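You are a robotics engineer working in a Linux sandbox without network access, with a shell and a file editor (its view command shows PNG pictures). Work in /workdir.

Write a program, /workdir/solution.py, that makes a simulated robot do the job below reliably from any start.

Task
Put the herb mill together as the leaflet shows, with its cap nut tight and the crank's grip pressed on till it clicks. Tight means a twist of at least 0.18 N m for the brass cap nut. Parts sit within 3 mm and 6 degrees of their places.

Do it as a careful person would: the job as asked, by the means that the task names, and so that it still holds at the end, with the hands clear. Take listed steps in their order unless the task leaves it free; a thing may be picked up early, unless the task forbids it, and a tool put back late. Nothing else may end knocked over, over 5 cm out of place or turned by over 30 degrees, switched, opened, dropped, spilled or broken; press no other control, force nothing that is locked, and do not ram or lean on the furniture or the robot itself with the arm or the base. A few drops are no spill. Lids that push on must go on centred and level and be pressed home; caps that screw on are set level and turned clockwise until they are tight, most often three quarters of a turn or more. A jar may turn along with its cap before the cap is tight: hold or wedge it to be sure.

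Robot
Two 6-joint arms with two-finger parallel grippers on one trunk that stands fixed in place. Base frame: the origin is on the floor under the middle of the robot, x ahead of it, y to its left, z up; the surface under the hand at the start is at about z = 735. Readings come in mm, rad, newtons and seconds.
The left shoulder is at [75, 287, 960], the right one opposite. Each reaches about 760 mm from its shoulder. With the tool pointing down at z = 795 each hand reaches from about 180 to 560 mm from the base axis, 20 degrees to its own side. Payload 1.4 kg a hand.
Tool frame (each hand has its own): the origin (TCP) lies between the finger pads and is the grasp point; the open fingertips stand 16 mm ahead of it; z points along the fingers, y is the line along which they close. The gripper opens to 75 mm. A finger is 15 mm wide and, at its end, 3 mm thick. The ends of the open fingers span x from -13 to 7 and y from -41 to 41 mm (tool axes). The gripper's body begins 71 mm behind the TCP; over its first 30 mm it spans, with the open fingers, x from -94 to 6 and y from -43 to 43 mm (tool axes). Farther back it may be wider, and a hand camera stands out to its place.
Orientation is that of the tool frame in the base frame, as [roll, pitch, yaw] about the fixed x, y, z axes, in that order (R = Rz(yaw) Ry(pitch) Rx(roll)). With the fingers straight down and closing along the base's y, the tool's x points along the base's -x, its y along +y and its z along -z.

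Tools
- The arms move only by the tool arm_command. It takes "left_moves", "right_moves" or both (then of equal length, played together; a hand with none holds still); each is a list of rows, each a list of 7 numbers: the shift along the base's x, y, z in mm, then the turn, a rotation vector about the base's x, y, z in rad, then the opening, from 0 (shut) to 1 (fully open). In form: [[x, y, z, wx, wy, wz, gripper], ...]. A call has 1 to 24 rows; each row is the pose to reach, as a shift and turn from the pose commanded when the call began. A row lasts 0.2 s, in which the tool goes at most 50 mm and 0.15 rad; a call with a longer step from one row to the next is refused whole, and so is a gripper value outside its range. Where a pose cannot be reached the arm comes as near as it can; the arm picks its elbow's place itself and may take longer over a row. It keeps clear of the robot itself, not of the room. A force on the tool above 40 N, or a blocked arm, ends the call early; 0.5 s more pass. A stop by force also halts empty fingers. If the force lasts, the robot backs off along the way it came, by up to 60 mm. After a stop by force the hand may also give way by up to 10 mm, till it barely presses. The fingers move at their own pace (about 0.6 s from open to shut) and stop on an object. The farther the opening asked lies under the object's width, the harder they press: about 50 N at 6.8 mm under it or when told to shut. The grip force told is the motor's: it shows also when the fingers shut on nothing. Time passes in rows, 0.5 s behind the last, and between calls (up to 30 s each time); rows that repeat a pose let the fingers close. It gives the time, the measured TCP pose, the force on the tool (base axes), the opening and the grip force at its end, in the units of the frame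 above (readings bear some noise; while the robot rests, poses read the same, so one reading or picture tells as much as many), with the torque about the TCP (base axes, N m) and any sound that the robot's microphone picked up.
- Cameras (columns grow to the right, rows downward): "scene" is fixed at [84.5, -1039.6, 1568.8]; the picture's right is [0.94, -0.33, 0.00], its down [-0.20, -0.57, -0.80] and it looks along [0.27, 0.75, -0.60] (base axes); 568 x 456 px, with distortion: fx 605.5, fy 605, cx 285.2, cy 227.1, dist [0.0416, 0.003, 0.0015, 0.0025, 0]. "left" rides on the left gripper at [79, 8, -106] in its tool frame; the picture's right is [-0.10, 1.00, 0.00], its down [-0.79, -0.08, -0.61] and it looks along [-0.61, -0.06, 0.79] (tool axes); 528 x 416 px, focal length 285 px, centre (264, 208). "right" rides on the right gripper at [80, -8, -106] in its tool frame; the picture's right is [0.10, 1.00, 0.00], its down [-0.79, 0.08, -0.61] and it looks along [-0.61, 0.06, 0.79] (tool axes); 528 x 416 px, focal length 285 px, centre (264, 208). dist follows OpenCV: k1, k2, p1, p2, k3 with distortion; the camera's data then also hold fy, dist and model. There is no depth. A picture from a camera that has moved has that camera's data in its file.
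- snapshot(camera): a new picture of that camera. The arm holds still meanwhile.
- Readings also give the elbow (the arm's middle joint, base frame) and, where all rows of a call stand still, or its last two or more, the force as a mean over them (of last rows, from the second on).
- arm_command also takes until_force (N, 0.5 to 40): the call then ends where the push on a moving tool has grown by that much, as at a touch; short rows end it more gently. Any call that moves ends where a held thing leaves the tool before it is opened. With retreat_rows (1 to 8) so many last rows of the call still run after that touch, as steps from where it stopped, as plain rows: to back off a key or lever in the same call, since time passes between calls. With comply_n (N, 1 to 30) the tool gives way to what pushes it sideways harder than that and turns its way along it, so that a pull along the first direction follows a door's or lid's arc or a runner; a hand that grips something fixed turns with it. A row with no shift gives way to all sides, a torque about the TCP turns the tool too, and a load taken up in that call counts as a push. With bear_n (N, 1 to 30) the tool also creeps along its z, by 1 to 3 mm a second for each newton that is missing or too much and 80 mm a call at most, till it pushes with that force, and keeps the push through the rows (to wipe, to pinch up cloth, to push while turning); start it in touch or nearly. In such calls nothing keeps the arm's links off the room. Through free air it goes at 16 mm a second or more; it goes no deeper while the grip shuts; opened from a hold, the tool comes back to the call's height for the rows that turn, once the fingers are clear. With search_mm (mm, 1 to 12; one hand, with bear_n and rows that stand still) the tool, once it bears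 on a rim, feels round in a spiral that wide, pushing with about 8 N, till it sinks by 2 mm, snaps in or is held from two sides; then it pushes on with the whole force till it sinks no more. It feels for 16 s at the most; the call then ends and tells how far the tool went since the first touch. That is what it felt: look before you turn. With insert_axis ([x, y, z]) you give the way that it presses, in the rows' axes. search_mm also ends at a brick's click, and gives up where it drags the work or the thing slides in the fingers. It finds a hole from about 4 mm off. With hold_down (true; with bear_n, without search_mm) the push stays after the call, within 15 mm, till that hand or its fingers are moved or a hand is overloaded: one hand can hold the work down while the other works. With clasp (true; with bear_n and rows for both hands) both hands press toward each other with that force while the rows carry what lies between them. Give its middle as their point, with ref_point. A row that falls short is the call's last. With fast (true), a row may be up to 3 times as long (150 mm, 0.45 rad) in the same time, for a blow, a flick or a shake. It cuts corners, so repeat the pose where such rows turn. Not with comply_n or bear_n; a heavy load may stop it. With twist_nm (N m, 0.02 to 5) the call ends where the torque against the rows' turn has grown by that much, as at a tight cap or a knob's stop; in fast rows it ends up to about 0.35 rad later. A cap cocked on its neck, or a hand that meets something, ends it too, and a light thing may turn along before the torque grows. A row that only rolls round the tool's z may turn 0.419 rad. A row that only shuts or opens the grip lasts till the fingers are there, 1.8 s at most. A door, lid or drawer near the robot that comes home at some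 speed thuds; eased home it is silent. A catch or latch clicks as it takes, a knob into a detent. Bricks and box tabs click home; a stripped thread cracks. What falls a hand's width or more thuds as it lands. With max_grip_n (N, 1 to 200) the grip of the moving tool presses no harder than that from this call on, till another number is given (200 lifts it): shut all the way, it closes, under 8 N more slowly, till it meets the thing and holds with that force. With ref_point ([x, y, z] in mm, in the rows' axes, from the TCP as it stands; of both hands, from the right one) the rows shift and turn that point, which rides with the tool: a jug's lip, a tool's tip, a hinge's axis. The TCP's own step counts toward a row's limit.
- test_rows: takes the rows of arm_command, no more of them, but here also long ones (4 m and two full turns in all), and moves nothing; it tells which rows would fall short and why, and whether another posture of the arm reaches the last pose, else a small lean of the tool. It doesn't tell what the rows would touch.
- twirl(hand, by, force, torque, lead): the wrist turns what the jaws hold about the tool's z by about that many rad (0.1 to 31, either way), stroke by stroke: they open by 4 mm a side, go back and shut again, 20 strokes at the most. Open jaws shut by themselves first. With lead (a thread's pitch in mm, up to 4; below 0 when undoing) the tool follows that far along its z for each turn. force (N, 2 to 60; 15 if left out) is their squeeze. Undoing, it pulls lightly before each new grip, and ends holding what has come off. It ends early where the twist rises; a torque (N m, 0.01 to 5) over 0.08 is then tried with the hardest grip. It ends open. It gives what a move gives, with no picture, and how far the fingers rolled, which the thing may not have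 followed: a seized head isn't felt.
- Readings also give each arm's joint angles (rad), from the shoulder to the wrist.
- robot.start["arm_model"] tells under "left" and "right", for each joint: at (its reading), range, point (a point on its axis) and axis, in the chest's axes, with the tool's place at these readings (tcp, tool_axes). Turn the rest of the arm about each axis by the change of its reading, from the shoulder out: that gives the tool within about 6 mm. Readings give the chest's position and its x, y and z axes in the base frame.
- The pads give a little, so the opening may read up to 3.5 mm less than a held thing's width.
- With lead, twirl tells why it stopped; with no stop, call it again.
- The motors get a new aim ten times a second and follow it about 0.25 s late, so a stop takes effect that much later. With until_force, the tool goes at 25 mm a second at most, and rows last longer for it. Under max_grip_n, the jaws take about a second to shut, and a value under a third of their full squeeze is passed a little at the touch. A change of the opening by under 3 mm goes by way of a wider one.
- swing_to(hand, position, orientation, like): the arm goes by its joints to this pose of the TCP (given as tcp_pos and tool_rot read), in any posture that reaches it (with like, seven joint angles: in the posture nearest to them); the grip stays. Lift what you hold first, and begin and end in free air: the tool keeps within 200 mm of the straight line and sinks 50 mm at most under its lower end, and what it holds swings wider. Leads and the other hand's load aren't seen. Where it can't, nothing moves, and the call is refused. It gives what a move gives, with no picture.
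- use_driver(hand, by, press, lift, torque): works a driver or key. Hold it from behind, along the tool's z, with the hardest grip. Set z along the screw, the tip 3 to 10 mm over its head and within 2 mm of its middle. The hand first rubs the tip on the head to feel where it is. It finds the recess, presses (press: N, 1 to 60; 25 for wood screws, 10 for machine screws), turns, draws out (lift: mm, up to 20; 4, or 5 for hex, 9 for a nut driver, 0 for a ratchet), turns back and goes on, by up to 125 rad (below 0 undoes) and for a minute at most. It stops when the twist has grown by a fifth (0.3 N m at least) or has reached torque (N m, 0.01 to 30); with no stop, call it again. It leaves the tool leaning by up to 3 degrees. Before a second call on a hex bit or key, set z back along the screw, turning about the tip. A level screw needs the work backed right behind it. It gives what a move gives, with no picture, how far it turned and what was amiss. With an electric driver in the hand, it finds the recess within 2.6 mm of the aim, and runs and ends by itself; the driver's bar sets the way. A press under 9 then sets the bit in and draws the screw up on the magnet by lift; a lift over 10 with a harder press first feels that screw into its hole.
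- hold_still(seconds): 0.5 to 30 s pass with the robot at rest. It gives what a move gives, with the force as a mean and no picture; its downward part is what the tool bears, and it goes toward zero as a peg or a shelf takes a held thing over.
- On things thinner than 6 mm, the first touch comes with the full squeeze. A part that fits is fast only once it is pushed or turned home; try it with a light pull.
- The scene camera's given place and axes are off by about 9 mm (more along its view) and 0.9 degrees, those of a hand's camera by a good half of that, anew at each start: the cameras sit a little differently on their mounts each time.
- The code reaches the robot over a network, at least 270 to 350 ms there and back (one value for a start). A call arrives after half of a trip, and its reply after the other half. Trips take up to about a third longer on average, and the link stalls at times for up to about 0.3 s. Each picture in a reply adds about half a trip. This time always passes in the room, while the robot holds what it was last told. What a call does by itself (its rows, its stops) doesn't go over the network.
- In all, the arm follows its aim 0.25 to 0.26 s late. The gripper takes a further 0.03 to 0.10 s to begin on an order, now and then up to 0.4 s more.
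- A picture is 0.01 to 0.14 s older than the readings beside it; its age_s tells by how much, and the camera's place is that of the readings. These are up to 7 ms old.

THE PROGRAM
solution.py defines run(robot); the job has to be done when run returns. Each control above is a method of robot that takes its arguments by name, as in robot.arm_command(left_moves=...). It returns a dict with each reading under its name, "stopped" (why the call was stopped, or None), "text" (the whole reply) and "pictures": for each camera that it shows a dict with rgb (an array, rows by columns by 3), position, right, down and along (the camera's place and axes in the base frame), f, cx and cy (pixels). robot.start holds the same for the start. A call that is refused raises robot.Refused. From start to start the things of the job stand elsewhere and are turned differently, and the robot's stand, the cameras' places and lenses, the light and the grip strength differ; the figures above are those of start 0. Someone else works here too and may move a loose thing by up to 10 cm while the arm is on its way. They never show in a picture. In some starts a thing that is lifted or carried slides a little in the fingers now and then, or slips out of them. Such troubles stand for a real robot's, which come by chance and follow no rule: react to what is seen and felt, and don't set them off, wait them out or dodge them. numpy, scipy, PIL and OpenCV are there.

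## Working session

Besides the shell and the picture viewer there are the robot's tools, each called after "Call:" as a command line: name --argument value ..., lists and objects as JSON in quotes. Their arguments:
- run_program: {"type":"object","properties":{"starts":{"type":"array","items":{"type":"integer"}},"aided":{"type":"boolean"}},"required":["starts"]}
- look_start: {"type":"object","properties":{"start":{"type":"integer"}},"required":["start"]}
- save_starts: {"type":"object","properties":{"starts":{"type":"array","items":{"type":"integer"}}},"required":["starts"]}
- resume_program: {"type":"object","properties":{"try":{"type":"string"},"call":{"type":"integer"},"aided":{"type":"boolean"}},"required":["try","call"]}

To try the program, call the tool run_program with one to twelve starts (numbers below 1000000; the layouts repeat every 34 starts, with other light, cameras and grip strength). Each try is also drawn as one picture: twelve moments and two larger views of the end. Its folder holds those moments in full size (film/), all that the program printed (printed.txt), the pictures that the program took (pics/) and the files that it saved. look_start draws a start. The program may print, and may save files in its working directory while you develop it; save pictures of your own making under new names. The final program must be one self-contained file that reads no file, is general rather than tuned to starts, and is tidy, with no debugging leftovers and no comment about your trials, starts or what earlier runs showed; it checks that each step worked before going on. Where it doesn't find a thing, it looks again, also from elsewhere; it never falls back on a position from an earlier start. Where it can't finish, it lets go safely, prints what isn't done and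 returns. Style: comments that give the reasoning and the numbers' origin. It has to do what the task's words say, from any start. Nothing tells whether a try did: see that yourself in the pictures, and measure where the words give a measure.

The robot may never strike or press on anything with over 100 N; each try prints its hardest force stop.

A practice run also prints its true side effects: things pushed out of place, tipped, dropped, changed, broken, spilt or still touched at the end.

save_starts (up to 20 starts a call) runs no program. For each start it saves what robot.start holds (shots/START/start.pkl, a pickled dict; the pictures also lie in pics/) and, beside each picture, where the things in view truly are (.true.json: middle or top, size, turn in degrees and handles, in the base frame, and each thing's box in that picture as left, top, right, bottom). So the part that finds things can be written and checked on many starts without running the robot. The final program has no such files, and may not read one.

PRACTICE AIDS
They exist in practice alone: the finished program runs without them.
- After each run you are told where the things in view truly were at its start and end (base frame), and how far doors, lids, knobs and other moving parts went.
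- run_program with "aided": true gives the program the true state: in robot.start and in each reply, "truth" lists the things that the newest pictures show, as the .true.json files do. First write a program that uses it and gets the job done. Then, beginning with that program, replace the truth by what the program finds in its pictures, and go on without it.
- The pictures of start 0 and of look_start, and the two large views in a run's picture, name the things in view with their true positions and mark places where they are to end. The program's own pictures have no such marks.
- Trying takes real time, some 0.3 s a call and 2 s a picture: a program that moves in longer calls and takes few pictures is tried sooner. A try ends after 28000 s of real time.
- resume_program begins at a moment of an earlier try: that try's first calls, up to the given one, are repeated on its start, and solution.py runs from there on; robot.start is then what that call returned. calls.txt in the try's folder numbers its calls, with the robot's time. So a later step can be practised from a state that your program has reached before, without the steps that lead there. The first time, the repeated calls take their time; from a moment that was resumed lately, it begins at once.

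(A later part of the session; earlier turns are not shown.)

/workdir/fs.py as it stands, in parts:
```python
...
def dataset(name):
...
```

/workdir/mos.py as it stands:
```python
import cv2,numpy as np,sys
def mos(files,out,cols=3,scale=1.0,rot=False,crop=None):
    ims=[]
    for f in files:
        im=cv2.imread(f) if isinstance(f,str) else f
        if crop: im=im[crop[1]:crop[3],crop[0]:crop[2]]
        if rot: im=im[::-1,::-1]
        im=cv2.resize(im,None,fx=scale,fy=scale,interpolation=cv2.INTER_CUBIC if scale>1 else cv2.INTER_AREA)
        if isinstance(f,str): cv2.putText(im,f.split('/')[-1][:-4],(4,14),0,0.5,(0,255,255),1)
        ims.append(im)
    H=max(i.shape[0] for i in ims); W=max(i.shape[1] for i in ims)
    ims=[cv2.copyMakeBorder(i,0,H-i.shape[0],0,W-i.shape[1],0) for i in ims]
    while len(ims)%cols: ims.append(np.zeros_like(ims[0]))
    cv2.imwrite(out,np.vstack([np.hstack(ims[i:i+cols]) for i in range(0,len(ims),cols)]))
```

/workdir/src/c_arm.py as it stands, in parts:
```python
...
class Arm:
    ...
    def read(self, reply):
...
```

```bash
cd /workdir; cat src/j_stack.py
```

```text
# ---------------------------------------------------------------------------
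# The stack on the mill. One camera can't tell a part that is higher from one that is nearer,
# so the idle hand watches from the side.
# ---------------------------------------------------------------------------

def step(parent, play, tilt, gate, hover, offset=(0, 0)):
    """parent: what guides a part; play and tilt: how loosely (mm, degrees). Heights of the part's
    underside in the mill: where it meets its guide, and where it is brought to."""
    return SimpleNamespace(parent=parent, play=play, tilt=tilt, gate=gate, hover=hover, offset=offset)


STEPS = {SCREEN: step(MILL, 0.3, 0.5, 83.6, 98), RING: step(MILL, 0.3, 0.5, 73.6, 95),
         CONE: step(MILL, 0.4, 1.2, 83.6, 102), HOPPER: step(RING, 0.5, 0.7, 91.2, 195),
         LID: step(CONE, 0.25, 1.0, 161.6, 196), SPACER: step(CONE, 0.35, 1.5, 161.6, 196),
         CRANK: step(CONE, 0.7, 2.5, 168.6, 196), NUT: step(CONE, 0.4, 1.5, 182.6, 197),
         GRIP: step(CRANK, 0.5, 2.0, 187, 202, (PIN, 0)), BOX: step(MILL, 0.8, 1.0, 11, 32, (0, -49.6))}
RING_TOP = RING.seat + 30.4     # the cone has this mouth to pass before it meets its post
THREAD, PITCH = 6.3, 1.0        # how far the nut screws down, and how far in a turn
BOX_OUT = 55.0      # with the box this far out, the fingers that hold its sides are still clear of the mill


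class Stack(Hands):
    def __init__(self, robot):
        super().__init__(robot)
        self.unscrewed, self.drawn = THREAD, BOX_OUT        # how far the nut and the box still have to go

    def floor_of(self, part):
        return part.seat + self.unscrewed * (part is NUT)

    def place_of(self, part, yaw=None, height=None):
        """Where a part sits on its guide, or is on its way there; `yaw` counts from the guide's.
        Let go, the crank droops by 15 degrees over the shaft's shoulder; the nut's last 3 mm level it."""
        how = STEPS[part]
        guide = self.things[how.parent].pose
        yaw = yaw_of(inv(guide) @ self.things[part].pose) if yaw is None else yaw
        T = guide @ at(*how.offset, (self.floor_of(part) if height is None else height) - how.parent.seat, yaw)
        if part is CRANK and height is None and CRANK in self.mounted:
            return T @ at(10) @ turned(1, min(15, 4.5 * self.unscrewed)) @ at(-10)
        return T @ at(y=-self.drawn * (part is BOX))

    def miss_of(self, part):
        """How a part lies against its place, in the place's axes (mm, degrees)."""
        return gap(inv(self.place_of(part)) @ self.things[part].pose, np.eye(4)) * np.r_[1, 1, 1, np.degrees([1, 1, 1])]

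    def move_stack(self, T):
        by = gap(T @ inv(self.things[MILL].pose), np.eye(4))
        for part in self.mounted:
            self.things[part].pose = nudged(np.eye(4), by) @ self.things[part].pose

    def stack_view(self, arm, moves, unsure=None):
        """A picture in which the stack has been found. Either the stack is moved to where this camera
        sees it, or the camera to where the stack is."""
        view, mill = self.look(arm), self.things[MILL].pose
        for each in self.arms:
            if each.held:
                self.things[each.held].pose = each.tool @ each.hold
        view.add_hand(self.arms[arm is self.arms[0]])
        view.blockers = [(thing.part.shape, thing.pose) for thing in self.things.values()
                         if thing.part is unsure or thing.part not in (*self.mounted, BOARD)]
        stack = Group([(part.shape, inv(mill) @ self.things[part].pose) for part in self.mounted if part is not unsure])
        fit = view.seek(stack, mill, spread(6, 6, 1.2, 2), 30, (-8, 0, 8))
        if fit.share < 0.36 or fit.length < 150:
            say("stack not seen", arm.hand, fit.share, fit.length)
        elif moves:
            self.move_stack(fit.pose)
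        else:
            by = mill @ inv(fit.pose)
            view.camera, view.tool = by @ view.camera, by @ view.tool
        return view

    def measure(self, arms, unsure=None):
        """Refines the poses of the mill, the parts on it and the part in the first arm's hand from a
        picture of each arm, by least squares. The second camera's own place is left open; an
        `unsure` part is left out. Gives the pictures."""
        worker, held = arms[0], arms[0].held
        parts = [part for part in self.mounted if part is not unsure] + [held] * bool(held)
        terms, sightings, views, shares = [], [], [], {}

        def add(weight, offset, pull=np.zeros(6), robust=False, **blocks):
            rows = np.zeros((6, 6 * len(parts) + 6))
            for index, block in blocks.values():
                rows[:, 6 * index:6 * index + 6] += block
            terms.append((rows, weight, weight @ offset - pull, offset, robust))

        for arm in arms:
            views.append(self.stack_view(arm, arm is worker, unsure))
            for part in parts[:-1] if held and arm is worker else parts:
                T = self.things[part].pose
                if part is held:
                    fit = self.match(views[-1], part, T, spread(2.5, 2.5, 2, 3), 5)
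                else:
                    fit = self.match(views[-1], part, T, spread(1.2, 1.0, 0.5 if part is MILL else 1 + STEPS[part].tilt, 2), 4)
                if fit.length > (200 if part is MILL else 2.5 * min(part.radius, 40)):
                    shares[part] = max(shares.get(part, 0), fit.share)
                    if fit.share > 0.6:
                        sightings.append((part, fit, arm is not worker))
        self.shares = {p.name[-4:]: int(100 * s) for p, s in shares.items() if p in (MILL, CONE, CRANK, held) or s < 0.5}

        for part, fit, aside in sightings:
            T = self.things[part].pose
            add(fit.weight * min(1, (fit.share - 0.45) / 0.3), gap(T, fit.pose), fit.pull, True, own=(parts.index(part), np.eye(6)),
                camera=(len(parts), aside * lever(self.things[MILL].pose, T)))
        add(spread(3, 3, 1, 1), np.zeros(6), own=(len(parts), np.eye(6)))
        for k, part in enumerate(parts):
            T = self.things[part].pose
            if part is MILL:
                add(spread(3, 3, 1, 1), np.zeros(6), own=(k, np.eye(6)))
            elif part is held:
                add(hold_known(worker, 1.5), gap(T, worker.tool @ worker.anchor), own=(k, np.eye(6)))
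            else:
                how = STEPS[part]
                play = 4 if part is BOX and self.drawn else how.play
                add(spread(play, 0.3 + how.tilt / 4, how.tilt, 5), gap(T, self.place_of(part)), own=(k, np.eye(6)),
                    guide=(parts.index(how.parent), -lever(self.things[how.parent].pose, T)))
        change = np.zeros(6 * len(parts) + 6)
        for _ in range(6):
            trust = [1 / (1 + robust * (rows @ change + offset) @ weight @ (rows @ change + offset) / 12)
                     for rows, weight, _, offset, robust in terms]
            change = -np.linalg.solve(sum(t * rows.T @ weight @ rows for t, (rows, weight, *_) in zip(trust, terms)),
                                      sum(t * rows.T @ pull for t, (rows, _, pull, *_) in zip(trust, terms)))
        for part, own in zip(parts, change.reshape(-1, 6)):
            self.things[part].pose = nudged(self.things[part].pose, own)
        if held:
            worker.hold = nudged(np.eye(4), gap(inv(worker.tool) @ self.things[held].pose, np.eye(4)))
            worker.anchor = nudged(worker.anchor, 0.3 * gap(worker.hold, worker.anchor))
        return views

    def watch(self, worker, target, postures):
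        """Brings the idle hand to where it sees a point from the side, clear of the working
        arm in these postures. Gives the arms whose cameras are of use."""
        arm = self.arms[worker is self.arms[0]]
        turn, dip, far = np.array(list(itertools.product(range(-75, 76, 15), (15, 25, 35, 45), (240, 270, 310, 360)))).T
        yaw = heading(target - arm.base) + turn
        tools = tool_at([0, 0, 0], yaw, 60 - dip)
        sight = (turned(2, yaw) @ turned(1, dip))[:, :3, 0]
        joints = inverse(arm.base, shifted(tools, target - far[:, None] * sight - apply(tools, arm.mount[:3, 3])))
        poor = worker.tool[:3, 1] if worker.held and worker.held.radius < SMALL else worker.tool[:3, :3] @ worker.mount[:3, 2]
        cost = far / 60 + np.abs(dip - 25) / 15 + 5 * np.cos(np.radians(yaw - heading(poor))) ** 2
        cost[arm.slack(joints) < 0.12] = np.inf
        arm.grip = 1.0
        for k in np.argsort(cost)[:np.isfinite(cost).sum()]:
            # The robot keeps its arms up to 50 mm farther apart than the spheres do.
            if all(self.room.clearance(arm, joints[k], 75, other=posture) > 12
                   and apart(arm_spheres(arm, joints[k], 75), arm_spheres(worker, posture)) > 60 for posture in postures):
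                try:
                    self.go(arm, joints[k])
                    return [worker, arm]
                except Trouble:
                    if arm.adrift:
                        self.park(arm)
        return [worker]

    def height_of(self, arm):
        """Of the held part's underside, in the mill."""
        return (inv(self.place_of(arm.held, 0, 0)) @ arm.tool @ arm.hold)[2, 3]

    def approach(self, arm, goal):
        """Brings the held part over its guide, and the other hand to watch. goal: the part's pose
        at a height. Gives the arms whose cameras are of use."""
        part, how = arm.held, STEPS[arm.held]
        self.go(arm, inverse(arm.base, goal(how.hover) @ inv(arm.hold)))
        self.in_hand(arm)
        lowest = inverse(arm.base, goal(part.seat) @ inv(arm.hold))
        arms = self.watch(arm, goal(how.gate + 10)[:3, 3], [arm.joints, lowest])
        self.measure(arms)
        return arms

    def line_up(self, arms, goal, gate, within=0.6, nose=np.zeros(3)):
        """Sets the wrist so that the shoulder's arc will lead the held part's nose through the gate."""
        arm, astray, above = arms[0], np.inf, 0
        for count in range(5):
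            point, target = apply(arm.hold, nose), apply(goal(gate), nose)
            if count < 3 and (astray > 4 or above > 15):
                arm.poise(goal(gate) @ inv(arm.hold), point, 6)
            else:
                if above < 2.5:
                    arm.dip(point, target[2] + 6)
                arm.take_aim(point, target)
            self.measure(arms)
            point, target = apply(arm.hold, nose), apply(goal(gate), nose)
            joints, rates = arm.steered(point, target)
            astray, above = norm((joints - arm.joints)[3:5] * rates[3:5]), apply(arm.tool, point)[2] - target[2]
            say("aim", self.miss_of(arm.held)[:5], astray, self.shares, true_miss(arm.held))
            if astray < within:
                break
        else:
            arm.take_aim(point, target)
        return point, target

    def press(self, arm, goal, floor):
        """Lowers the held part till it comes to rest. It goes in steps of 13 mm, so that the soft
        arm presses with under 10 N where it hangs."""
        height = np.inf
        while self.height_of(arm) < height - 4 and not arm.clicked:
            height = self.height_of(arm)
            arm.line(goal(max(height - 13, floor - 7)) @ inv(arm.hold), 3, free=False)

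    def feel_key(self, arm, goal):
        """Turns a part that rests on its lugs or its square a little each way till it drops in.
        Steps of 7 degrees can't skip the 9 degrees of play."""
        seat = arm.held.seat
        for turn in (7, -7, 14, -14):
            height = self.height_of(arm)
            arm.line(goal(seat - 3) @ turned(2, turn) @ inv(arm.hold), 2.5, free=False)
            say("key", turn, height - seat, self.height_of(arm) - seat, true_miss(arm.held))
            if self.height_of(arm) < max(height - 2.5, seat + 2.5):
                arm.hold, arm.anchor = arm.hold @ turned(2, -turn), arm.anchor @ turned(2, -turn)
                return self.press(arm, goal, seat)

    def thread(self, arms, goal):
        """Lowers the held part to where it comes to rest. Where it hangs, it is lifted and aimed
        anew; if it hangs there again, it is aimed a little to each side in turn."""
        arm = arms[0]
        part, how = arm.held, STEPS[arm.held]
        floor, gate, aside = self.floor_of(part), how.gate, np.zeros(3)
        if how.hover - gate > 25:
            arm.line(goal(gate + 16) @ inv(arm.hold), 5)
        for count in range(8):
            if count:
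                # A nut that has taken to its thread would lift the shaft, so it is lifted least.
                arm.line(goal(max(gate, self.height_of(arm)) + (4 if part is NUT else 8)) @ inv(arm.hold), 4, free=False)
                self.in_hand(arm)
            if part is CONE and self.height_of(arm) > RING_TOP - 3:
                self.line_up(arms, goal, RING_TOP, 1.2)
                arm.line(goal(gate + 3) @ inv(arm.hold), 3, free=False)
            point, target = self.line_up(arms, lambda height: shifted(goal(height), aside), gate)
            arm.dip(point, target[2] - 5, free=False)
            self.press(arm, goal, floor)
            self.measure(arms)
            say("pressed", self.miss_of(part), arm.force, self.shares, true_miss(part))
            if part in (RING, CRANK) and 4 < self.height_of(arm) - floor < 9.5:
                self.feel_key(arm, goal)
                self.measure(arms)
            over = self.height_of(arm) - floor
            if (part is GRIP and arm.clicked) or (-8 < over < (2.5 if part is NUT else 3.5) and norm(self.miss_of(part)[:2]) < 4.5):
                return
            # On the shaft it would drag the shaft along with each new aim.
            gate = how.gate if how.parent in (CONE, CRANK) else np.clip(floor + over, floor + 3, how.gate)
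            aside = apply(turned(2, 137 * count), (1.5 * (count > 0), 0, 0))
        raise Trouble(f"the {part.name} does not go down to its seat")

    def sits(self, arms, part):
        """How far short of its place a part is: its outline is tried at each 3 mm along its way in.
        Infinite if it fits nowhere."""
        views, how = self.measure(arms, part), STEPS[part]
        place, way = self.place_of(part), (0, -1, 0) if part is BOX else UP
        best = (0.5, np.inf, place)
        for short in range(-6 if part is BOX and self.drawn else 0, 16, 3):
            T = place @ pose(short * np.array(way))
            fits = [self.match(view, part, T, spread(how.play + 0.7, 1, how.tilt + 0.7, 5), 3) for view in views]
            share = sum(fit.share * fit.length for fit in fits) / (sum(fit.length for fit in fits) + 10) + 0.08 * (short == 0)
            clearest = max(fits, key=lambda fit: fit.share * fit.length).pose
            best = max(best, (share, apply(inv(place), clearest[:3, 3]) @ way, clearest), key=lambda found: found[0])
        self.things[part].pose = best[2]
        say("sits?", part.name, best[0], best[1], self.miss_of(part), true_miss(part))
        return best[1]

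    def is_in(self, arms, part):
        """Is a part where it should be when let go? The box need only have entered its opening."""
        return self.sits(arms, part) < (15 if part is BOX else 2.8)

    def bring(self, part):
        """Fetches a part. Gives the arm, and the part's pose over its seat at a height."""
        how = STEPS[part]
        seats = np.array([grip.seats for grip in part.grips])
        arm, T = self.fetch(part, [self.place_of(part, 0)], how.hover - self.floor_of(part), seats)
        yaw = yaw_of(inv(self.things[how.parent].pose) @ T)
        return arm, lambda height: self.place_of(part, yaw, height)

    def leave(self, arms):
        part = arms[0].held
        self.let_go(arms[0], overlap(part))
        self.mounted.append(part)
        if not self.is_in(arms, part):
            raise Trouble(f"the {part.name} does not sit in its place")

    def overlook(self, part):
        """Brings the left hand over a part of the stack, and the right one to its side."""
        arm, place = self.arms[0], self.things[MILL].pose[:3, 3]
        top = max(apply(self.things[each].pose, each.shape.cloud)[:, 2].max() for each in self.mounted)
        self.park(self.arms[1])
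        arm.grip = 1.0
        if part is BOX:
            tool = self.things[MILL].pose @ tool_at((0, -150, 110), 90, 15)
        else:
            tool = tool_at((*place[:2], max(top + 40, 915)), heading(place - arm.base), 10)
        self.go(arm, inverse(arm.base, tool))
        return self.watch(arm, self.place_of(part)[:3, 3], [arm.joints])

    def put_on(self, part):
        arm, goal = self.bring(part)
        arms = self.approach(arm, goal)
        self.thread(arms, goal)
        self.leave(arms)
```

```bash
cd /workdir; cat src/k_nut.py src/m_job.py e16.py dev_head.py
```

```text
# ---------------------------------------------------------------------------
# The last steps: crank, nut, grip and box.
# ---------------------------------------------------------------------------

class Fitter(Stack):
    def on_shaft(self, arm, grasp, yaws, height):
        """Joint angles for a grasp on the shaft's top; yaws count from the mill's."""
        mill = self.things[MILL].pose
        top = apply(self.things[CONE].pose, (NUT.seat - CONE.seat) * UP)
        axis = shifted(mill, (top - apply(mill, NUT.seat * UP)) * [1, 1, 0])
        return inverse(arm.base, axis @ at(z=height + 0 * np.asarray(yaws), yaw=yaws) @ grasp)

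    def square_up(self):
        """Turns the shaft so that its square is in line with the mill. Fingers that shut on the
        square turn it parallel to themselves unless it stands over 28 degrees askew; then
        they stay 9.5 mm apart instead of 7, and it is within 22 degrees of a line 40 degrees on."""
        arm = self.arms[0]
        self.park(self.arms[1])
        grasp, yaws, height = tool_at((0, 0, 16.3)), np.arange(0, 360, 90), CRANK.seat + 3
        yaw = yaws[np.nanargmin(np.abs(self.on_shaft(arm, grasp, yaws + 20, height)[:, 5]))]
        arm.grip = 28 / 75
        self.go(arm, self.on_shaft(arm, grasp, yaw, 190))
        for turn in (0, 40, 0, 0, 40, 0):
            self.measure([arm])
            arm.poise(forward(arm.base, self.on_shaft(arm, grasp, yaw + turn, height)), PADS, 8)
            self.measure([arm])
            arm.touch_down(forward(arm.base, self.on_shaft(arm, grasp, yaw + turn, height)), PADS)
            arm.set_grip(0, max_grip_n=200)
            say("square", turn, arm.opening)
            parallel = 5.5 < arm.opening < 8.2
            if parallel and turn:
                arm.follow(self.on_shaft(arm, grasp, span(yaw + turn, yaw, 8)[1:], height + 0.5), 20, free=False)
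            arm.set_grip(28)
            if parallel and not turn:
                cone, off = self.things[CONE], yaw_of(inv(self.things[CONE].pose) @ arm.tool @ inv(grasp))
                cone.pose = cone.pose @ turned(2, off - yaw)
                return arm.line(shifted(arm.tool, 30 * UP), 10)
        raise Trouble("the shaft's square can't be turned into line")

    def put_crank(self):
        self.square_up()
        arm, goal = self.bring(CRANK)
        arms = self.approach(arm, goal)
        self.thread(arms, goal)
        off = yaw_of(inv(self.things[MILL].pose) @ self.things[CRANK].pose)
        if abs(off) > 2:
            arm.follow(self.on_shaft(arm, inv(arm.hold), span(off, 0, 8)[1:], CRANK.seat), 12, free=False)
            self.things[CONE].pose = self.things[CONE].pose @ turned(2, -off)
        self.leave(arms)

    def plan_strokes(self, grasp):
        """The right hand's pose with its fingers to both sides of the crank's end, and the yaws
        between which the left hand can then turn the nut."""
        worker, holder = self.arms
        yaws = np.arange(0, 360, 10)
        postures = self.on_shaft(worker, grasp, yaws, NUT.seat + 3)
        free = (worker.slack(postures) > 0.05) & (worker.slack(self.on_shaft(worker, grasp, yaws, STEPS[NUT].hover)) > 0.02)
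        # The lower corner of the fingertips lies beside the crank as it droops.
        cages = self.place_of(CRANK, None, CRANK.seat) @ tool_at((45, 0, -8.5), 180, np.arange(60, 91, 5)) @ at(-5.1, 0, -16.3)
        best = (3, None)
        for cage in cages[np.isfinite(pose_costs(self.room, holder, [cages, cages @ at(z=-45)], 36, self.mounted))]:
            clear = free.copy()
            clear[free] = apart(arm_spheres(worker, postures[free], 40), arm_spheres(holder, inverse(holder.base, cage), 36)) > 5
            runs = np.cumprod([np.roll(clear, -n) for n in range(15)], 0).sum(0) - 1
            scores = runs - np.abs(np.nan_to_num(postures[(np.arange(36) + runs // 2) % 36, 5])) / 4
            last = scores.argmax()
            best = max(best, (scores[last], (cage, yaws[last] + 10 * runs[last], yaws[last])), key=lambda found: found[0])
        if best[1] is None:
            raise Trouble("no hand can hold the crank while the nut is turned")
        return best[1]

    def stroke(self, grasp, first, last, pace, **stop):
        """One clockwise turn of the nut between two yaws, with the crank held so that the shaft can't
        follow, and the way back. Both hands open between strokes, so that nothing stays strained.
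        Gives how far the fingers went, and the twist at the end."""
        worker, holder = self.arms
        holder.set_grip(0, max_grip_n=200)
        worker.set_grip(0, max_grip_n=200)
        if not (23 < worker.opening < 29 and 14 < holder.opening < 24):
            raise Trouble("the fingers have not got the nut and the crank")
        worker.follow(self.on_shaft(worker, grasp, span(first, last, 8)[1:], self.floor_of(NUT) - 0.5), pace, free=False, **stop)
        now = last + (yaw_of(inv(self.things[MILL].pose) @ worker.tool @ inv(grasp)) - last + 20) % 360 - 20
        twist = worker.reply[worker.hand + "_moment"][2]
        self.unscrewed = max(0, self.unscrewed - (first - now) / 360 * PITCH)
        self.look(worker)
        say("stroke", int(first - now), self.unscrewed, twist, worker.opening, holder.opening, true_miss(NUT), true_miss(CRANK))
        worker.set_grip(40)
        holder.set_grip(36)
        if worker.adrift:
            worker.resync()
        worker.follow(self.on_shaft(worker, grasp, span(now - 1, first, 8)[1:], self.floor_of(NUT)), 48)
        return first - now, twist

    def tighten(self):
        worker, holder = self.arms
        grasp = next(grip.tool for grip in NUT.grips if grip.lean == 0)
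        _, first, last = self.plan_strokes(grasp)
        self.park(holder)
        worker.grip, holder.grip = 40 / 75, 36 / 75
        self.go(worker, self.on_shaft(worker, grasp, first, STEPS[NUT].hover))
        self.measure([worker])
        cage, first, last = self.plan_strokes(grasp)
        worker.line(forward(worker.base, self.on_shaft(worker, grasp, first, STEPS[NUT].hover)))
        self.go(holder, inverse(holder.base, cage @ at(z=-45)))
        view = self.stack_view(holder, False)
        cage = holder.tool @ inv(view.tool) @ cage
        say("holder off by", gap(holder.tool, view.tool) * D6, first - last)
        holder.line(cage @ at(z=-5), 8)
        holder.line(cage, 4)
        worker.line(forward(worker.base, self.on_shaft(worker, grasp, first, self.floor_of(NUT))), 5)
        stalls, spare = 0, 3 * 360
        while stalls < 2 and spare > 0:
            self.measure([worker])
            turn, _ = self.stroke(grasp, first, last, 48, twist_nm=0.35)
            stalls = stalls + 1 if turn < 35 else 0
            spare -= turn * (self.unscrewed == 0)
        # The twist is read to about 0.15 N m only. So the fingers go on till they slip on the
        # nut, which with their full squeeze takes well over the 0.18 N m asked for.
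        twists = [self.stroke(grasp, first, first - 40, 14)[1] for _ in range(3)]
        worker.line(shifted(worker.tool, 30 * UP), 10)
        holder.line(holder.tool @ at(z=-45), 10)
        left, self.unscrewed = self.unscrewed, 0
        self.things[CRANK].pose = self.place_of(CRANK)
        self.things[NUT].pose = self.place_of(NUT)
        self.measure([worker, holder])
        say("tight?", twists, left, self.shares, self.miss_of(CRANK), true_miss(NUT), true_miss(CRANK))
        short = self.sits([worker, holder], NUT)
        if short > 2 or np.median(twists) < 0.25:
            self.unscrewed = min(max(short, 0), THREAD)
            raise Trouble("the cap nut is not tight")

    def put_grip(self):
        arm, goal = self.bring(GRIP)
        arms = self.approach(arm, goal)
        self.thread(arms, goal)
        for depth in (12, 18, 24):
            if not arm.clicked:
                arm.line(goal(GRIP.seat - depth) @ inv(arm.hold), 3, free=False)
                say("press", depth, arm.force, true_miss(GRIP))
        if not arm.clicked:
            raise Trouble("the grip does not click")
        # The crank is brought round to where the leaflet shows it, which also sets the shaft upright.
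        arm.ease()
        self.measure(arms)
        home = apply(self.things[MILL].pose, (PIN, 0, GRIP.seat - 1))
        arm.line(shifted(arm.tool, home - self.things[GRIP].pose[:3, 3]), 3, free=False)
        self.things[CONE].pose = self.place_of(CONE)
        for part in (LID, SPACER, CRANK):
            self.things[part].pose = self.place_of(part, -yaw_of(inv(self.things[MILL].pose) @ self.things[CONE].pose))
        self.leave(arms)

    def put_box(self):
        """Sets the box's far end on the mill's base and slides it into the opening."""
        def goal(height, out=31):
            return self.place_of(BOX, 0, height) @ at(y=-out)
        self.drawn = BOX_OUT
        arm, _ = self.fetch(BOX, [goal(BOX.seat, 0)], 25, np.arange(2)[:, None, None] == 0)
        arms = self.approach(arm, goal)
        point, target = self.line_up(arms, goal, STEPS[BOX].gate, nose=np.array([0, 82, 0]))
        arm.dip(point, target[2], free=False)
        for out in (16, 0):
            self.measure(arms); say("box at", self.miss_of(BOX), self.shares, true_miss(BOX))
            arm.line(goal(BOX.seat + 0.5, out) @ inv(arm.hold), 2.5, free=False)
        self.leave(arms)

    def push_box(self):
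        """Pushes the box home by its knob, with the shut fingers."""
        arm, box = self.arms[0], self.things[BOX]
        yaw, lean, roll = np.array(list(itertools.product(range(0, 181, 30), range(0, 51, 10), range(-40, 41, 10)))).T
        tips = tool_at((0, -28, 20), yaw, lean, roll) @ at(1.7, 0, -16.3)
        out = self.drawn + 20
        box.pose = home = self.place_of(BOX, 0) @ at(y=self.drawn)
        cost = pose_costs(self.room, arm, [home @ at(y=-out) @ tips, home @ at(y=-8) @ tips], 0, self.mounted)
        best = (cost + (lean + np.abs(roll) + np.abs(yaw - 90) / 3) / 40).argmin()
        box.pose = self.place_of(BOX, 0)
        say("push", cost[best], yaw[best], lean[best], roll[best])
        if np.isinf(cost[best]):
            raise Trouble("the hand can't reach the box's knob")
        arm.grip = 0.0
        self.go(arm, inverse(arm.base, home @ at(y=-out) @ tips[best]))
        # Aimed 10 mm too far, the soft arm pushes with about 5 N, which the mill's weight holds.
        arm.line(home @ at(y=10) @ tips[best], 4, free=False)
        say("pushed", arm.force, apply(inv(home) @ arm.tool, (-1.7, 0, 16.3)))
        arm.line(home @ at(y=-20) @ tips[best], 8)
        self.drawn, box.pose = 0.0, home
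        short = self.sits(self.overlook(BOX), BOX)
        say("mill", TAP.truth and TAP.truth["mill body"]["centre"])
        if short > 1.5:
            self.drawn = min(short, BOX_OUT)
            raise Trouble("the catch box is not all the way in")


# ---------------------------------------------------------------------------
# The job.
# ---------------------------------------------------------------------------

class Job(Fitter):
    def crowd(self, T):
        """The loose parts within 30 mm of the mill's base if it stood at T."""
        return [part for part in PARTS if part not in self.mounted
                and np.abs(apply(inv(T) @ self.things[part].pose, part.shape.cloud)[:, :2]).max(1).min() < 100]

    def choose_station(self):
        """Where the mill is put together. Within 395 mm of its base the left hand can turn the nut
        with its fingers down; from 530 mm off, the right one can reach the crank lengthwise. Turned
        by -135 degrees, the mill has its opening toward the left hand, and its crank toward the right."""
        x, y, yaw = np.array(list(itertools.product(range(350, 461, 10), range(60, 241, 10), (-150, -135, -120)))).T
        places = at(x, y, BOARD_TOP, yaw)
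        near, far = (norm((places[:, :3, 3] - base)[:, :2]) for base in BASES.values())
        base = np.array(list(itertools.product(span(-85, 85, 8), span(-85, 85, 8), [0])))
        lane = np.array(list(itertools.product(span(-50, 50, 8), span(-200, -80, 8), [0])))
        level = self.room.ground(apply(places, 0.6 * base)).min(1) == BOARD_TOP
        level &= self.room.ground(apply(places, np.vstack([base, lane]))).max(1) == BOARD_TOP
        cost = np.abs(near - 370) / 15 + np.maximum(near - 395, 0) + np.abs(far - 560) / 20 + np.maximum(530 - far, 0) / 3
        return places[np.where(level, cost + np.abs(yaw + 135) / 15 + [3 * len(self.crowd(T)) for T in places], np.inf).argmin()]

    def move(self, part, goals):
        self.set_down(*self.fetch(part, goals, overlap(part)))

    def place_mill(self):
        station = self.room.reserved = self.choose_station()
        say("station", station[:3, 3], [p.name for p in self.crowd(station)])
        for part in self.crowd(station):
            self.persist(part, lambda: self.move(part, stops_for(self.room, part)))
        self.persist(MILL, lambda: self.move(MILL, [station]))
        arm = self.arms[0]
        self.park(self.arms[1])
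        arm.grip = 1.0
        self.go(arm, inverse(arm.base, tool_at(station[:3, 3] + 170 * UP, heading(station[:3, 3] - arm.base))))
        self.relocate(arm, MILL, 45, 15)
        say("mill", self.things[MILL].pose[:3, 3], yaw_of(self.things[MILL].pose), TAP.truth["mill body"])
        self.mounted = [MILL]

    def withdraw(self, arm):
        """Gets a hand clear after a mishap. A part that it still holds is put on the board, unless it
        is on its guide: pulled up, the nut or the grip would take the whole shaft along."""
        if arm.adrift:
            arm.resync()
        part = arm.held
        if part:
            self.things[part].pose = arm.tool @ arm.hold
        if part and arm.opening < arm.width / 2 + 0.5:
            arm.held, arm.load = None, 0.0
        if arm.held in STEPS and STEPS[part].parent in self.mounted and norm(self.miss_of(part)[:2]) < 40 + part.radius:
            height = self.height_of(arm)
            if part in (NUT, GRIP, BOX) and height < STEPS[part].gate + 4:
                self.let_go(arm, overlap(part))
            else:
                arm.line(shifted(arm.tool, max(1, STEPS[part].hover - height) * UP), 5, free=False)
        if arm.held:
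            self.put_aside(arm)
        elif norm(arm.joints - park_of(arm)) > 0.15:
            arm.set_grip(min(75, max(arm.opening + 10, 36)))
            back = inverse(arm.base, arm.tool @ at(z=-40)) if arm.tool[2, 2] > -0.55 else raised(arm, arm.joints, 25)
            if not np.isnan(back).any():
                arm.follow(back, 8, free=False)

    def persist(self, part, action):
        """Runs a step, and after a mishap clears up and runs it again, unless the part
        turns out to be in its place after all."""
        for _ in range(5):
            try:
                return action()
            except Trouble as mishap:
                say("TROUBLE", mishap)
                trouble = mishap
            for arm in self.arms:
                try:
                    self.withdraw(arm)
                except Slip:
                    self.withdraw(arm)
            if part and not self.recheck(part):
                self.lost(part)
            elif part:
                return
        raise trouble

    def recheck(self, part):
        """Looks from other places whether a part that was last seen at its seat is in it."""
        if part is MILL or STEPS[part].parent not in self.mounted or norm(self.miss_of(part)[:2]) > 40:
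            return False
        self.mounted += [part] * (part not in self.mounted)
        if not self.is_in(self.overlook(part), part):
            self.mounted.remove(part)
        return part in self.mounted
D6=np.array([1,1,1,57.3,57.3,57.3])
def tpose(t,P): return at(*t['centre'],t['yaw'])@pose(-P.middle)
SURVEY=[(205,300,0,0),(380,320,0,8),(470,300,0,25),(410,100,-12,22),(300,90,-15,8),(200,120,-15,0)]
def setup(robot):
    W=Job(robot); T=robot.truth
    for a in W.arms: a.resync(); a.follow(park_of(a),40)
    t=T['mill body']; mill=Thing(MILL,tpose(t,MILL),spread(0.5,0.7,0.1+t['tilt'],0.5))
    for a in W.arms:
        s=np.sign(a.base[1]); find_mount(W.look(a))
        for x,y,yaw,pitch in SURVEY: a.follow(inverse(a.base,tool_at([x,s*y,1030],s*yaw,pitch)),45); W.look(a); robot.log[-1][1]['tag']='survey'
        c=mill.middle; az=heading(c-a.base)
        C=np.array([(az+y,p,d) for y in range(-75,76,15) for p in range(-10,46,5) for d in (230,280,330)])
        P=tool_at([0,0,0],C[:,0],C[:,1]); ray=unit([-np.sin(0.28),0,np.cos(0.28)])
        P=shifted(P,c-apply(P,a.mount[:3,3])-C[:,2:]*(P[:,:3,:3]@ray)); J=inverse(a.base,P)
        ok=(a.slack(J)>0.12)&(P[:,2,3]>900)&(P[:,0,3]<560)&(s*P[:,1,3]>-110)&(P[:,1,3]<350)&(apply(P,a.mount[:3,3])[:,2]>920)
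        J=J[ok]; got=[np.median(J,0)]; Wt=np.array([2,1,1,1,1.5,1])
        for k in range(5): got.append(J[np.min([norm((J-g)*Wt) for g in got],0).argmax()])
        got=got[1:]
        while got:
            got.sort(key=lambda j:-norm(j-a.joints)); j=got.pop()
            mid=(j+a.joints)/2; Tm=forward(a.base,mid); up=inverse(a.base,shifted(Tm,[0,0,max(0,930-Tm[2,3])]))
            a.follow([mid if np.isnan(up).any() else up,j],40); v=W.look(a); robot.log[-1][1]['tag']='cal'
            sg=unit(mill.middle-v.eye); first=sum(x.arm is a for x in mill.sightings)<3
            tries=sorted([v.slide(MILL.shape,nudged(mill.pose,np.r_[sg*d,sg*r]),55 if first else 20) for d in ((-25,-12,0,12,25) if first else (0,)) for r in ((-.09,-.06,-.03,0,.03,.06,.09) if first else (0,))],key=lambda x:-x[0])
            f=max([v.fit(MILL.shape,X,spread(30,30,10,10),(5,5,4,4,3,3,2,2,1.5,1.5)) for _,X in tries[:3]],key=lambda f:f.share)
            if f.share>0.66: mill.saw(f); res=adjust(W.arms,[mill],2)
        a.follow(inverse(a.base,tool_at([300,s*200,1020],0,10)),40); W.look(a); a.follow(park_of(a),40)
    say('cal',len(mill.sightings),res)
    W.things[MILL]=mill; b=T.get('mill work board') or dict(centre=[440,0],yaw=-90); W.things[BOARD]=Thing(BOARD,at(*b['centre'][:2],735,b['yaw']+90))
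    for P in PARTS: W.things[P]=Thing(P,tpose(T[P.name],P))
    return W

def aided_find(self,part):
    t=TAP.truth[part.name]; T=tpose(t,part)
    if t['tilt']>60:
        raise RuntimeError('lying')
    if (t['tilt']>1 and tilt_of(self.things[part].pose)<0.1) or norm((apply(self.things[part].pose,part.middle)-t['centre'])[:2])>12: self.things[part]=Thing(part,self.room.rested(part,T))
    elif self.room.height(part,self.things[part].pose)<12: self.things[part]=Thing(part,self.room.rested(part,self.things[part].pose))
Hands.find=aided_find
def aided_lost(self,part):
    a=min(self.arms,key=lambda a:norm(a.tool[:3,3]-self.things[part].middle))
    self.go(a,raised(a,a.joints,50),(part,)); self.look(a); t=TAP.truth[part.name]; say('LOST',t)
    T=tpose(t,part); self.things[part]=Thing(part,T if t['tilt']<1 else self.room.rested(part,T))
Hands.lost=aided_lost
def run(robot):
    robot=Tap(robot)
    try:
        if STATE: W=Job(robot); robot.restore(W,STATE)
        else: W=setup(robot); W.mounted=[]
        if MILL not in W.mounted: robot.keep('cal',W); W.place_mill()
        try:
            for part in PARTS[:-1]:
                if part in W.mounted: continue
                robot.keep(part.name,W)
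                W.persist(part,{CRANK:W.put_crank,GRIP:W.put_grip}.get(part,lambda:W.put_on(part)))
                if part is NUT: W.persist(None,W.tighten)
        except Exception: say('Error GAVE UP',traceback.format_exc()[-500:])
        robot.keep('box',W); W.persist(BOX,W.put_box); W.persist(None,W.push_box)
        for a in W.arms: W.park(a)
    except Exception: say(traceback.format_exc()[-700:])
    robot.save()


import pickle, time, traceback
np.set_printoptions(precision=1, suppress=True, linewidth=200)
KNOWN = {'t', 'text', 'stopped', 'pictures', 'truth', 'taken'}
class Tap:
    def __init__(s, robot):
        global TAP
        TAP = s; s.r = robot; s.start = STATE['start'] if STATE else robot.start; s.Refused = robot.Refused; s.log = [('start', {}, s.start)]
        s.truth = {t['name']: t for t in robot.start.get('truth', [])}; s.notes = []; s.lines = []; s.states = {}
    def __getattr__(s, name):
        def call(**k):
            try: r = getattr(s.r, name)(**k)
            except s.Refused as e:
                s.log.append((name, k, {'refused': str(e)})); say('REFUSED', name, e); raise
            s.log.append((name, k, {**r, 'pictures': {h: {**p, 'rgb': None, 'png': cv2.imencode('.png', np.asarray(p['rgb']))[1]} for h, p in r.get('pictures', {}).items() if name == 'snapshot'}}))
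            for t in r.get('truth', []): s.truth[t['name']] = t
            if len(s.log) % 200 == 0: s.flush()
            odd = [f'{a}: {b}' for a, b in r.items() if a not in KNOWN and not a.startswith(('left_', 'right_', 'chest', 'stops so', 'hardest')) and 'joints allow' not in a]
            if name != 'test_rows' and (r.get('stopped') or odd): say('  !!', name, r.get('stopped'), odd)
            return r
        return call
    done = 0
    def flush(s):
        pickle.dump(s.log[s.done:], open(f'log{s.done:05d}.pkl', 'wb')); s.log[s.done:] = [None] * (len(s.log) - s.done); s.done = len(s.log)
    def save(s):
        s.flush(); pickle.dump((s.notes, s.states), open('notes.pkl', 'wb'))
        open('say.txt', 'w').write('\n'.join(s.lines) + '\n')
    def keep(s, key, W):
        s.states[key] = dict(call=len(s.log) - 1, offset=STATE['call'] if STATE else 0, arms=[{k: (v.name if isinstance(v, Part) else v) for k, v in vars(a).items() if k not in ('robot', 'reply')} for a in W.arms],
            things={p.name: t.pose for p, t in W.things.items()}, mounted=[p.name for p in W.mounted], truth=dict(s.truth))
    def restore(s, W, st):
        N = {p.name: p for p in globals().values() if isinstance(p, Part)}
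        for a, d in zip(W.arms, st['arms']): vars(a).update(d); a.held = N.get(a.held); a.read(s.start)
        for n, T in st['things'].items(): W.things[N[n]] = Thing(N[n], T)
        W.mounted = [N[n] for n in st['mounted']]; s.truth = {**st['truth'], **s.truth}
def say(*a):
    TAP.lines.append(f"[{len(TAP.log) - 1}] " + ' '.join(f'{x:.2f}' if isinstance(x, float) else str(x) for x in a))
def note(kind, view, part, T, fit):
    TAP.notes.append(dict(i=len(TAP.log) - 1, hand=view.arm.hand, part=part.name, T=T, pose=fit.pose, share=fit.share, length=fit.length, weight=fit.weight,
        camera=view.camera, tool=view.tool, errors=view.arm.errors, motor=view.motor, held=view.arm.held is part, mount=view.arm.mount, blockers=[([p.name for p in globals().values() if isinstance(p, Part) and p.shape is sh][0], B) for sh, B in view.blockers]))
D6=np.array([1,1,1,57.3,57.3,57.3])
def tpose(t,P): return at(*t['centre'],t['yaw'])@pose(-P.middle)
def true_miss(P):
    if not TAP.truth: return ''
    t,m=TAP.truth[P.name],TAP.truth['mill body']; return 'TRUE',apply(turned(2,-m['yaw']),np.array(t['centre'])-m['centre'])+[0,0,MILL.middle[2]-P.middle[2]-P.seat],wrap(t['yaw']-m['yaw']),t['tilt']
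```

```bash
cd /workdir; cat fake.py fs.py mk.py ed.py dl.py sh.py; ls sets
```

```text
# kinematic stand-in for the robot: catches coding errors and planning dead ends
import sys,pickle,inspect,os,json,glob,time
os.makedirs('/tmp/fk',exist_ok=True)
exec(compile(open('/workdir/solution.py').read(),'solution.py','exec'))
def truth_of(s):
    T={}
    for f in sorted(glob.glob(f'/workdir/shots/{s}/pics/*.true.json')):
        j=json.load(open(f)); j=j if isinstance(j,list) else j.get('things',j)
        for t in j: T[t['name']]=t
    return T
class Fake:
    class Refused(Exception): pass
    def __init__(s,start):
        s.start=pickle.load(open(f'/workdir/shots/{start}/start.pkl','rb')); s.r={k:v for k,v in s.start.items() if k!='pictures'}; s.r['stopped']=None
        s.start['truth']=list(truth_of(start).values()); s.rows=0
        s.T={h:pose(s.r[h+'_tcp_pos'],Rotation.from_euler('xyz',s.r[h+'_tool_rot']).as_matrix()) for h in BASES}; s.w={h:0 for h in BASES}
    def out(s,h,T):
        s.T[h]=T; s.r[h+'_tcp_pos']=T[:3,3]; s.r[h+'_tool_rot']=Rotation.from_matrix(T[:3,:3]).as_euler('xyz'); s.r[h+'_moment']=[0,0,0.5]; return dict(s.r)
    def arm_command(s,**k):
        h='left' if 'left_moves' in k else 'right'; R=np.array(k[h+'_moves']); assert len(R)<=24 and not np.isnan(R).any(); s.rows+=len(R)+4
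        P=nudged(s.T[h],np.vstack([np.zeros(6),R[:,:6]])); d=gap(P[1:],P[:-1]); assert norm(d[:,:3]).max()<=50.01 and norm(d[:,3:]).max()<=0.1501,d
        F={f.function:f.frame.f_locals for f in inspect.stack(0)}
        if R[-1,6]>0: s.w[h]=0
        elif 'stroke' in F: s.w[h]=25.6 if h=='left' else 18
        elif 'square_up' in F: s.w[h]=7
        elif 'pick' in F: s.w[h]=F['pick']['hop'].grip.width-0.5
        s.r[h+'_opening']=max(75*R[-1,6],s.w[h]); r=s.out(h,P[-1])
        if 'put_grip' in F and 'press' in F: r['heard']='snap'
        return r
    def swing_to(s,hand,position,orientation,like): return s.out(hand,pose(position,Rotation.from_euler('xyz',orientation).as_matrix()))
    def snapshot(s,camera): return dict(pictures={camera:s.start['pictures'][camera]})
def seek(self,shape,T,known,reach,depths=(0,),expected=None):
    return SimpleNamespace(pose=T if expected is None else expected,share=0.9,length=500,weight=spread(1,1,1,1),pull=np.zeros(6),view=self)
View.seek=seek; DRAG*=0; STIFFNESS*=1000; Tap.flush=lambda s:0; cv2.imencode=lambda *a:(0,0)
def setup(robot):
    W=Job(robot); T=robot.truth
    for a in W.arms: a.resync(); a.follow(park_of(a),40)
    t=T['mill body']; W.things[MILL]=Thing(MILL,tpose(t,MILL)); b=T.get('mill work board') or dict(centre=[440,0],yaw=-90); W.things[BOARD]=Thing(BOARD,at(*b['centre'][:2],735,b['yaw']+90))
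    for k,P in enumerate(PARTS):
        if P.name not in T: T[P.name]=dict(centre=[300,-600-60*k,750],yaw=0,tilt=0); print('unseen',P.name)
        W.things[P]=Thing(P,tpose(T[P.name],P))
    return W
Hands.find=lambda self,part: self.things.__setitem__(part,Thing(part,self.room.rested(part,self.things[part].pose)))
if __name__=='__main__':
    os.chdir('/tmp/fk')
    for st in map(int,sys.argv[1:]):
        t=time.time(); r=Fake(st); run(r); print('##',st,'calls',len(TAP.log),'robot s',r.rows//5,'cpu',int(time.time()-t))
        print('\n'.join(l[:150] for l in TAP.lines if any(w in l for w in ('TROUBLE','==','Error','station','holder','push '))))
        if 'Error' in TAP.lines[-1]: print(TAP.lines[-1])
exec(open('dl.py').read())
from dv import Lazy
def dataset(name):
    L=pickle.load(open(f'sets/{name}.pkl','rb'))
    for n,k,r in L:
        for h,p in r.get('pictures',{}).items():
            if p.get('png') is not None: r['pictures'][h]=Lazy(p)
    W=Job(SimpleNamespace(start=L[0][2])); A={a.hand:a for a in W.arms}; V=[]; T={}
    for t in L[0][2].get('truth',[]): T[t['name']]=t
    done=set()
    for i,(n,k,r) in enumerate(L):
        if 'left_opening' in r:
            for a in A.values(): a.read(r)
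        for t in r.get('truth',[]): T.setdefault(t['name'],t)
        if n=='snapshot' and k.get('tag') in ('survey','cal'):
            a=A[k['camera']]; v=View(a,r['pictures'][a.hand]); v.tag=k['tag']; v.add_hand(W.arms[a is W.arms[0]]); V.append(v)
            if a.hand not in done and find_mount(View(a,r['pictures'][a.hand])): done.add(a.hand)
    for v in V: v.update()
    return W,V,T
NAMES=sorted(f[5:-4] for f in glob.glob('sets/*.pkl'))
import sys,glob,pickle,base64
src=''.join(open(f).read() for f in sorted(glob.glob('/workdir/src/*.py')))+open('/workdir/dev_head.py').read()
st='STATE = None\n'
if len(sys.argv)>2:
    d=sorted(glob.glob(sys.argv[2]))[-1]; S=pickle.load(open(d+'/notes.pkl','rb'))[1][sys.argv[3]]; L=pickle.load(open(d+'/log.pkl','rb'))
    last=[r for n,k,r in L[:S['call']+1] if 'left_opening' in r][-1]
    S['start']={**last,'pictures':{h:{k:v for k,v in p.items() if k!='rgb'} for h,p in L[0][2]['pictures'].items()}}
    S['call']+=S.get('offset',0)
    st=f'import base64\nSTATE = pickle.loads(base64.b64decode({base64.b64encode(pickle.dumps(S))!r}))\n'; print(d,'call',S['call'])
open('/workdir/solution.py','w').write(src+st+open(sys.argv[1]).read())
compile(open('/workdir/solution.py').read(),'s','exec')
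def sub(f,a,b):
    f='/workdir/src/'+f+'.py' if not f.endswith('.py') else f
    s=open(f).read(); assert s.count(a)==1,(f,s.count(a),a[:60]); open(f,'w').write(s.replace(a,b))
def between(f,a,z,b):
    f='/workdir/src/'+f+'.py' if not f.endswith('.py') else f
    s=open(f).read(); assert s.count(a)==1,(f,s.count(a),a[:60]); i=s.index(a); j=s.index(z,i) if z else len(s); open(f,'w').write(s[:i]+b+s[j:])
import glob,os
for f in sorted(glob.glob('/workdir/src/*.py')): exec(compile(open(f).read(),f,'exec'))
from dv import load,snaps,mos
import pickle,time
BYNAME={p.name:p for p in PARTS+[MILL]}
def truth(L):
    T={}
    for n,k,r in L:
        for t in r.get('truth',[]): T[t['name']]=t
    return T
def tpose(t):
    P=BYNAME[t['name']]; T=at(*t['centre'],t['yaw'])
    return T@pose(-P.middle)
def views(L):
    A={h:Arm(SimpleNamespace(start=L[0][2]),h) for h in BASES}; out=[]
    for i,(n,k,r) in enumerate(L):
        if 'left_opening' in r:
            for a in A.values(): a.read(r)
        if n=='snapshot' and k['camera']!='scene':
            v=View(A[k['camera']],r['pictures'][k['camera']]); v.tag=k.get('tag',''); v.i=i; out.append(v)
    return A,out
def show(v,items,out=400,half=None,text='',gamma=0.7):
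    U=[v.project(apply(T,v.outline(sh,T)[0])) for sh,T in items]
    if len(U[0])==0: c=v.centre; half=264
    else: lo,hi=U[0].min(0),U[0].max(0); c=(lo+hi)/2; half=half or (hi-lo).max()/2+12
    k=out/(2*half); M=np.array([[-k,0,out/2+k*(c[0]-0.5)],[0,-k,out/2+k*(c[1]-0.5)]])
    im=cv2.warpAffine(np.ascontiguousarray(v.rgb[:,:,::-1]),M,(out,out),flags=cv2.INTER_CUBIC); im=(255*(im/255.)**gamma).astype(np.uint8)
    for u,col in zip(U,[(0,255,0),(255,255,0),(255,0,255),(0,128,255)]*5):
        for p in u: cv2.circle(im,tuple(np.round((out/2-k*(p-c))*16).astype(int).tolist()),10,col,-1,cv2.LINE_AA,4)
    cv2.putText(im,text,(4,14),0,0.5,(0,255,255),1); return im

ALL={p.name:p for p in globals().values() if isinstance(p,Part)}
class Run:
    def __init__(s,d):
        d=sorted(glob.glob(d))[-1]; s.d=d; s.L=load(d); s.N,s.S=pickle.load(open(d+'/notes.pkl','rb'))
    def view(s,i):
        n,k,r=s.L[i]; h=k['camera']; st=s.L[0][2]
        a=Arm(SimpleNamespace(start={**st,'pictures':{h:r['pictures'][h]}}),h)
        a.read([x[2] for x in s.L[:i] if 'left_opening' in x[2]][-1])
        ns=[n for n in s.N if n['i']==i]
        if ns: a.errors,a.mount,a.motor=ns[0]['errors'],ns[0]['mount'],ns[0]['motor']
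        v=View(a,r['pictures'][h]); v.notes=ns; (vars(v).update(camera=ns[-1]['camera'],tool=ns[-1]['tool']) if ns and 'camera' in ns[-1] else 0); v.truth={t['name']:t for t in r.get('truth',[])}; v.i=i; return v
    def draw(s,i,part=None,half=None,out=420,plain=False,gamma=0.7):
        v=s.view(i); U=[]
        for n in v.notes:
            v.blockers=[(ALL[b].shape,B) for b,B in n['blockers']]; U.append((n['part'],v.project(apply(n['pose'],v.outline(ALL[n['part']].shape,n['pose'])[0])),n))
        sel=[u for u in U if part is None or part in u[0]]
        if sel: n=sel[0][2]; u=v.project(apply(n['pose'],ALL[n['part']].shape.cloud)); u=np.clip(u,0,[528,416]); c=(u.min(0)+u.max(0))/2; half=half or np.ptp(u,axis=0).max()/2+15
        else: c=v.centre; half=half or 264
        k=out/(2*half); M=np.array([[-k,0,out/2+k*(c[0]-0.5)],[0,-k,out/2+k*(c[1]-0.5)]])
        im=cv2.warpAffine(np.ascontiguousarray(v.rgb[:,:,::-1]),M,(out,out),flags=cv2.INTER_CUBIC); im=(255*(im/255.)**gamma).astype(np.uint8)
        if not plain:
            for (_,u,_),col in zip(U,[(0,255,0),(255,255,0),(255,0,255),(0,128,255)]*5):
                for p in u: cv2.circle(im,tuple(np.round((out/2-k*(p-c))*16).astype(int).tolist()),8,col,-1,cv2.LINE_AA,4)
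        cv2.putText(im,f"{i} "+' '.join(f"{u[2]['share']:.2f}" for u in U),(4,14),0,0.5,(0,255,255),1); return im

def world(R,key,cls=None):
    st=R.S[key]; L=R.L; last=[r for n,k,r in L[:st['call']+1] if 'left_opening' in r][-1]
    start={**last,'pictures':L[0][2]['pictures']}
    for p in start['pictures'].values(): p.setdefault('rgb',None)
    W=(cls or Stack)(SimpleNamespace(start=start))
    for a,d in zip(W.arms,st['arms']): vars(a).update(d); a.held=ALL.get(a.held); a.read(start)
    for n,T in st['things'].items(): W.things[ALL[n]]=Thing(ALL[n],T)
    W.mounted=[ALL[n] for n in st['mounted']]; return W
def say(*a): print(*a)
def note(*a): pass
np.set_printoptions(precision=1, suppress=True, linewidth=200)
from dl import *
import sys
ims=[]; cols=3
for arg in sys.argv[1:]:
    if arg.startswith('runs/'): R=Run(arg); continue
    if arg.startswith('cols='): cols=int(arg[5:]); continue
    p=(arg.split(':')+['','',''])[:4]; ims.append(R.draw(int(p[0]),p[1] or None,float(p[2]) if p[2] else None,plain=bool(p[3])))
mos(ims,'v/a.png',cols)
010_0.pkl
010_1.pkl
010_10.pkl
010_2.pkl
010_3.pkl
010_4.pkl
010_5.pkl
010_6.pkl
010_7.pkl
010_8.pkl
010_9.pkl
040_11.pkl
040_12.pkl
040_13.pkl
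040_15.pkl
040_16.pkl
040_17.pkl
040_19.pkl
040_20.pkl
040_21.pkl
040_22.pkl
040_5.pkl
040_7.pkl
```

```bash
cd /workdir; export OPENBLAS_NUM_THREADS=1; cat > t1.py <<'E'
exec(open('fs.py').read())
import sys
W,V,T=dataset(sys.argv[1])
ims=[np.ascontiguousarray(v.rgb[::-1,::-1,::-1]) for v in V if v.tag=='survey']
print(len(ims),[v.tag for v in V].count('cal'))
mos([cv2.resize(i,None,fx=0.75,fy=0.75,interpolation=cv2.INTER_AREA) for i in ims],'v/a.png',4)
for k,t in T.items(): print(k,t['centre'],t['yaw'],t['tilt'])
E
python3 t1.py 040_13; cat dv.py | head -30
```

```text
12 10
mill body [628.0, -119.0, 784.0] 28.0 5
brass screen [464.0, 238.0, 751.0] -175.0 0
ring burr [457.0, 354.0, 759.0] 70.0 0
cone burr [363.0, 344.0, 799.0] 106.0 0
red hopper [619.0, 297.0, 768.0] -103.0 16
hopper lid [362.0, -43.0, 756.0] 25.0 0
white spacer [314.0, 79.0, 751.0] 141.0 0
crank [570.0, -287.0, 757.0] -103.0 0
catch box [378.0, -194.0, 763.0] -100.0 0
brass cap nut [464.0, -67.0, 754.0] -70.0 0
crank grip [650.0, -308.0, 753.0] -139.0 0
mill work board [461.0, -34.0, 745.0] -90.0 0
mill leaflet [863.0, 15.0, 868.0] -92.0 0
import pickle,numpy as np,cv2,glob
from mos import mos
np.set_printoptions(precision=2,suppress=True,linewidth=200)
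def load(d):
    L=sum((pickle.load(open(f,'rb')) for f in sorted(glob.glob(sorted(glob.glob(d))[-1]+'/log*.pkl'))),[])
    for n,k,r in L:
        for h,p in r.get('pictures',{}).items():
            if p.get('png') is not None: r['pictures'][h]=Lazy(p)
    return L
class Lazy(dict):
    def __getitem__(s,k): return cv2.imdecode(s.get('png'),1) if k=='rgb' else dict.__getitem__(s,k)
def snaps(L):
    out=[]
    for i,(n,k,r) in enumerate(L):
        if 'left_opening' in r: last=r
        if n=='snapshot':
            p=r['pictures'][k['camera']]; out.append(dict(tag=k.get('tag',''),cam=k['camera'],pic=p,r=last,i=i))
    return out
def proj(p,X):
    X=np.asarray(X,float)-p['position']; z=X@p['along']
    return np.stack([p['cx']+p['f']*(X@p['right'])/z,p['cy']+p['f']*(X@p['down'])/z],-1)
def crop(s,c,half,out,gamma=0.7):
    im=s['pic']['rgb'][:,:,::-1]
    k=out/(2*half)
    M=np.array([[-k,0,out/2+k*c[0]],[0,-k,out/2+k*c[1]]])
    im=cv2.warpAffine(np.ascontiguousarray(im),M,(out,out),flags=cv2.INTER_CUBIC)
    im=(255*(im/255.)**gamma).astype(np.uint8)
    cv2.putText(im,f"{s['i']} {s['tag']}",(4,14),0,0.5,(0,255,255),1)
    return im
```

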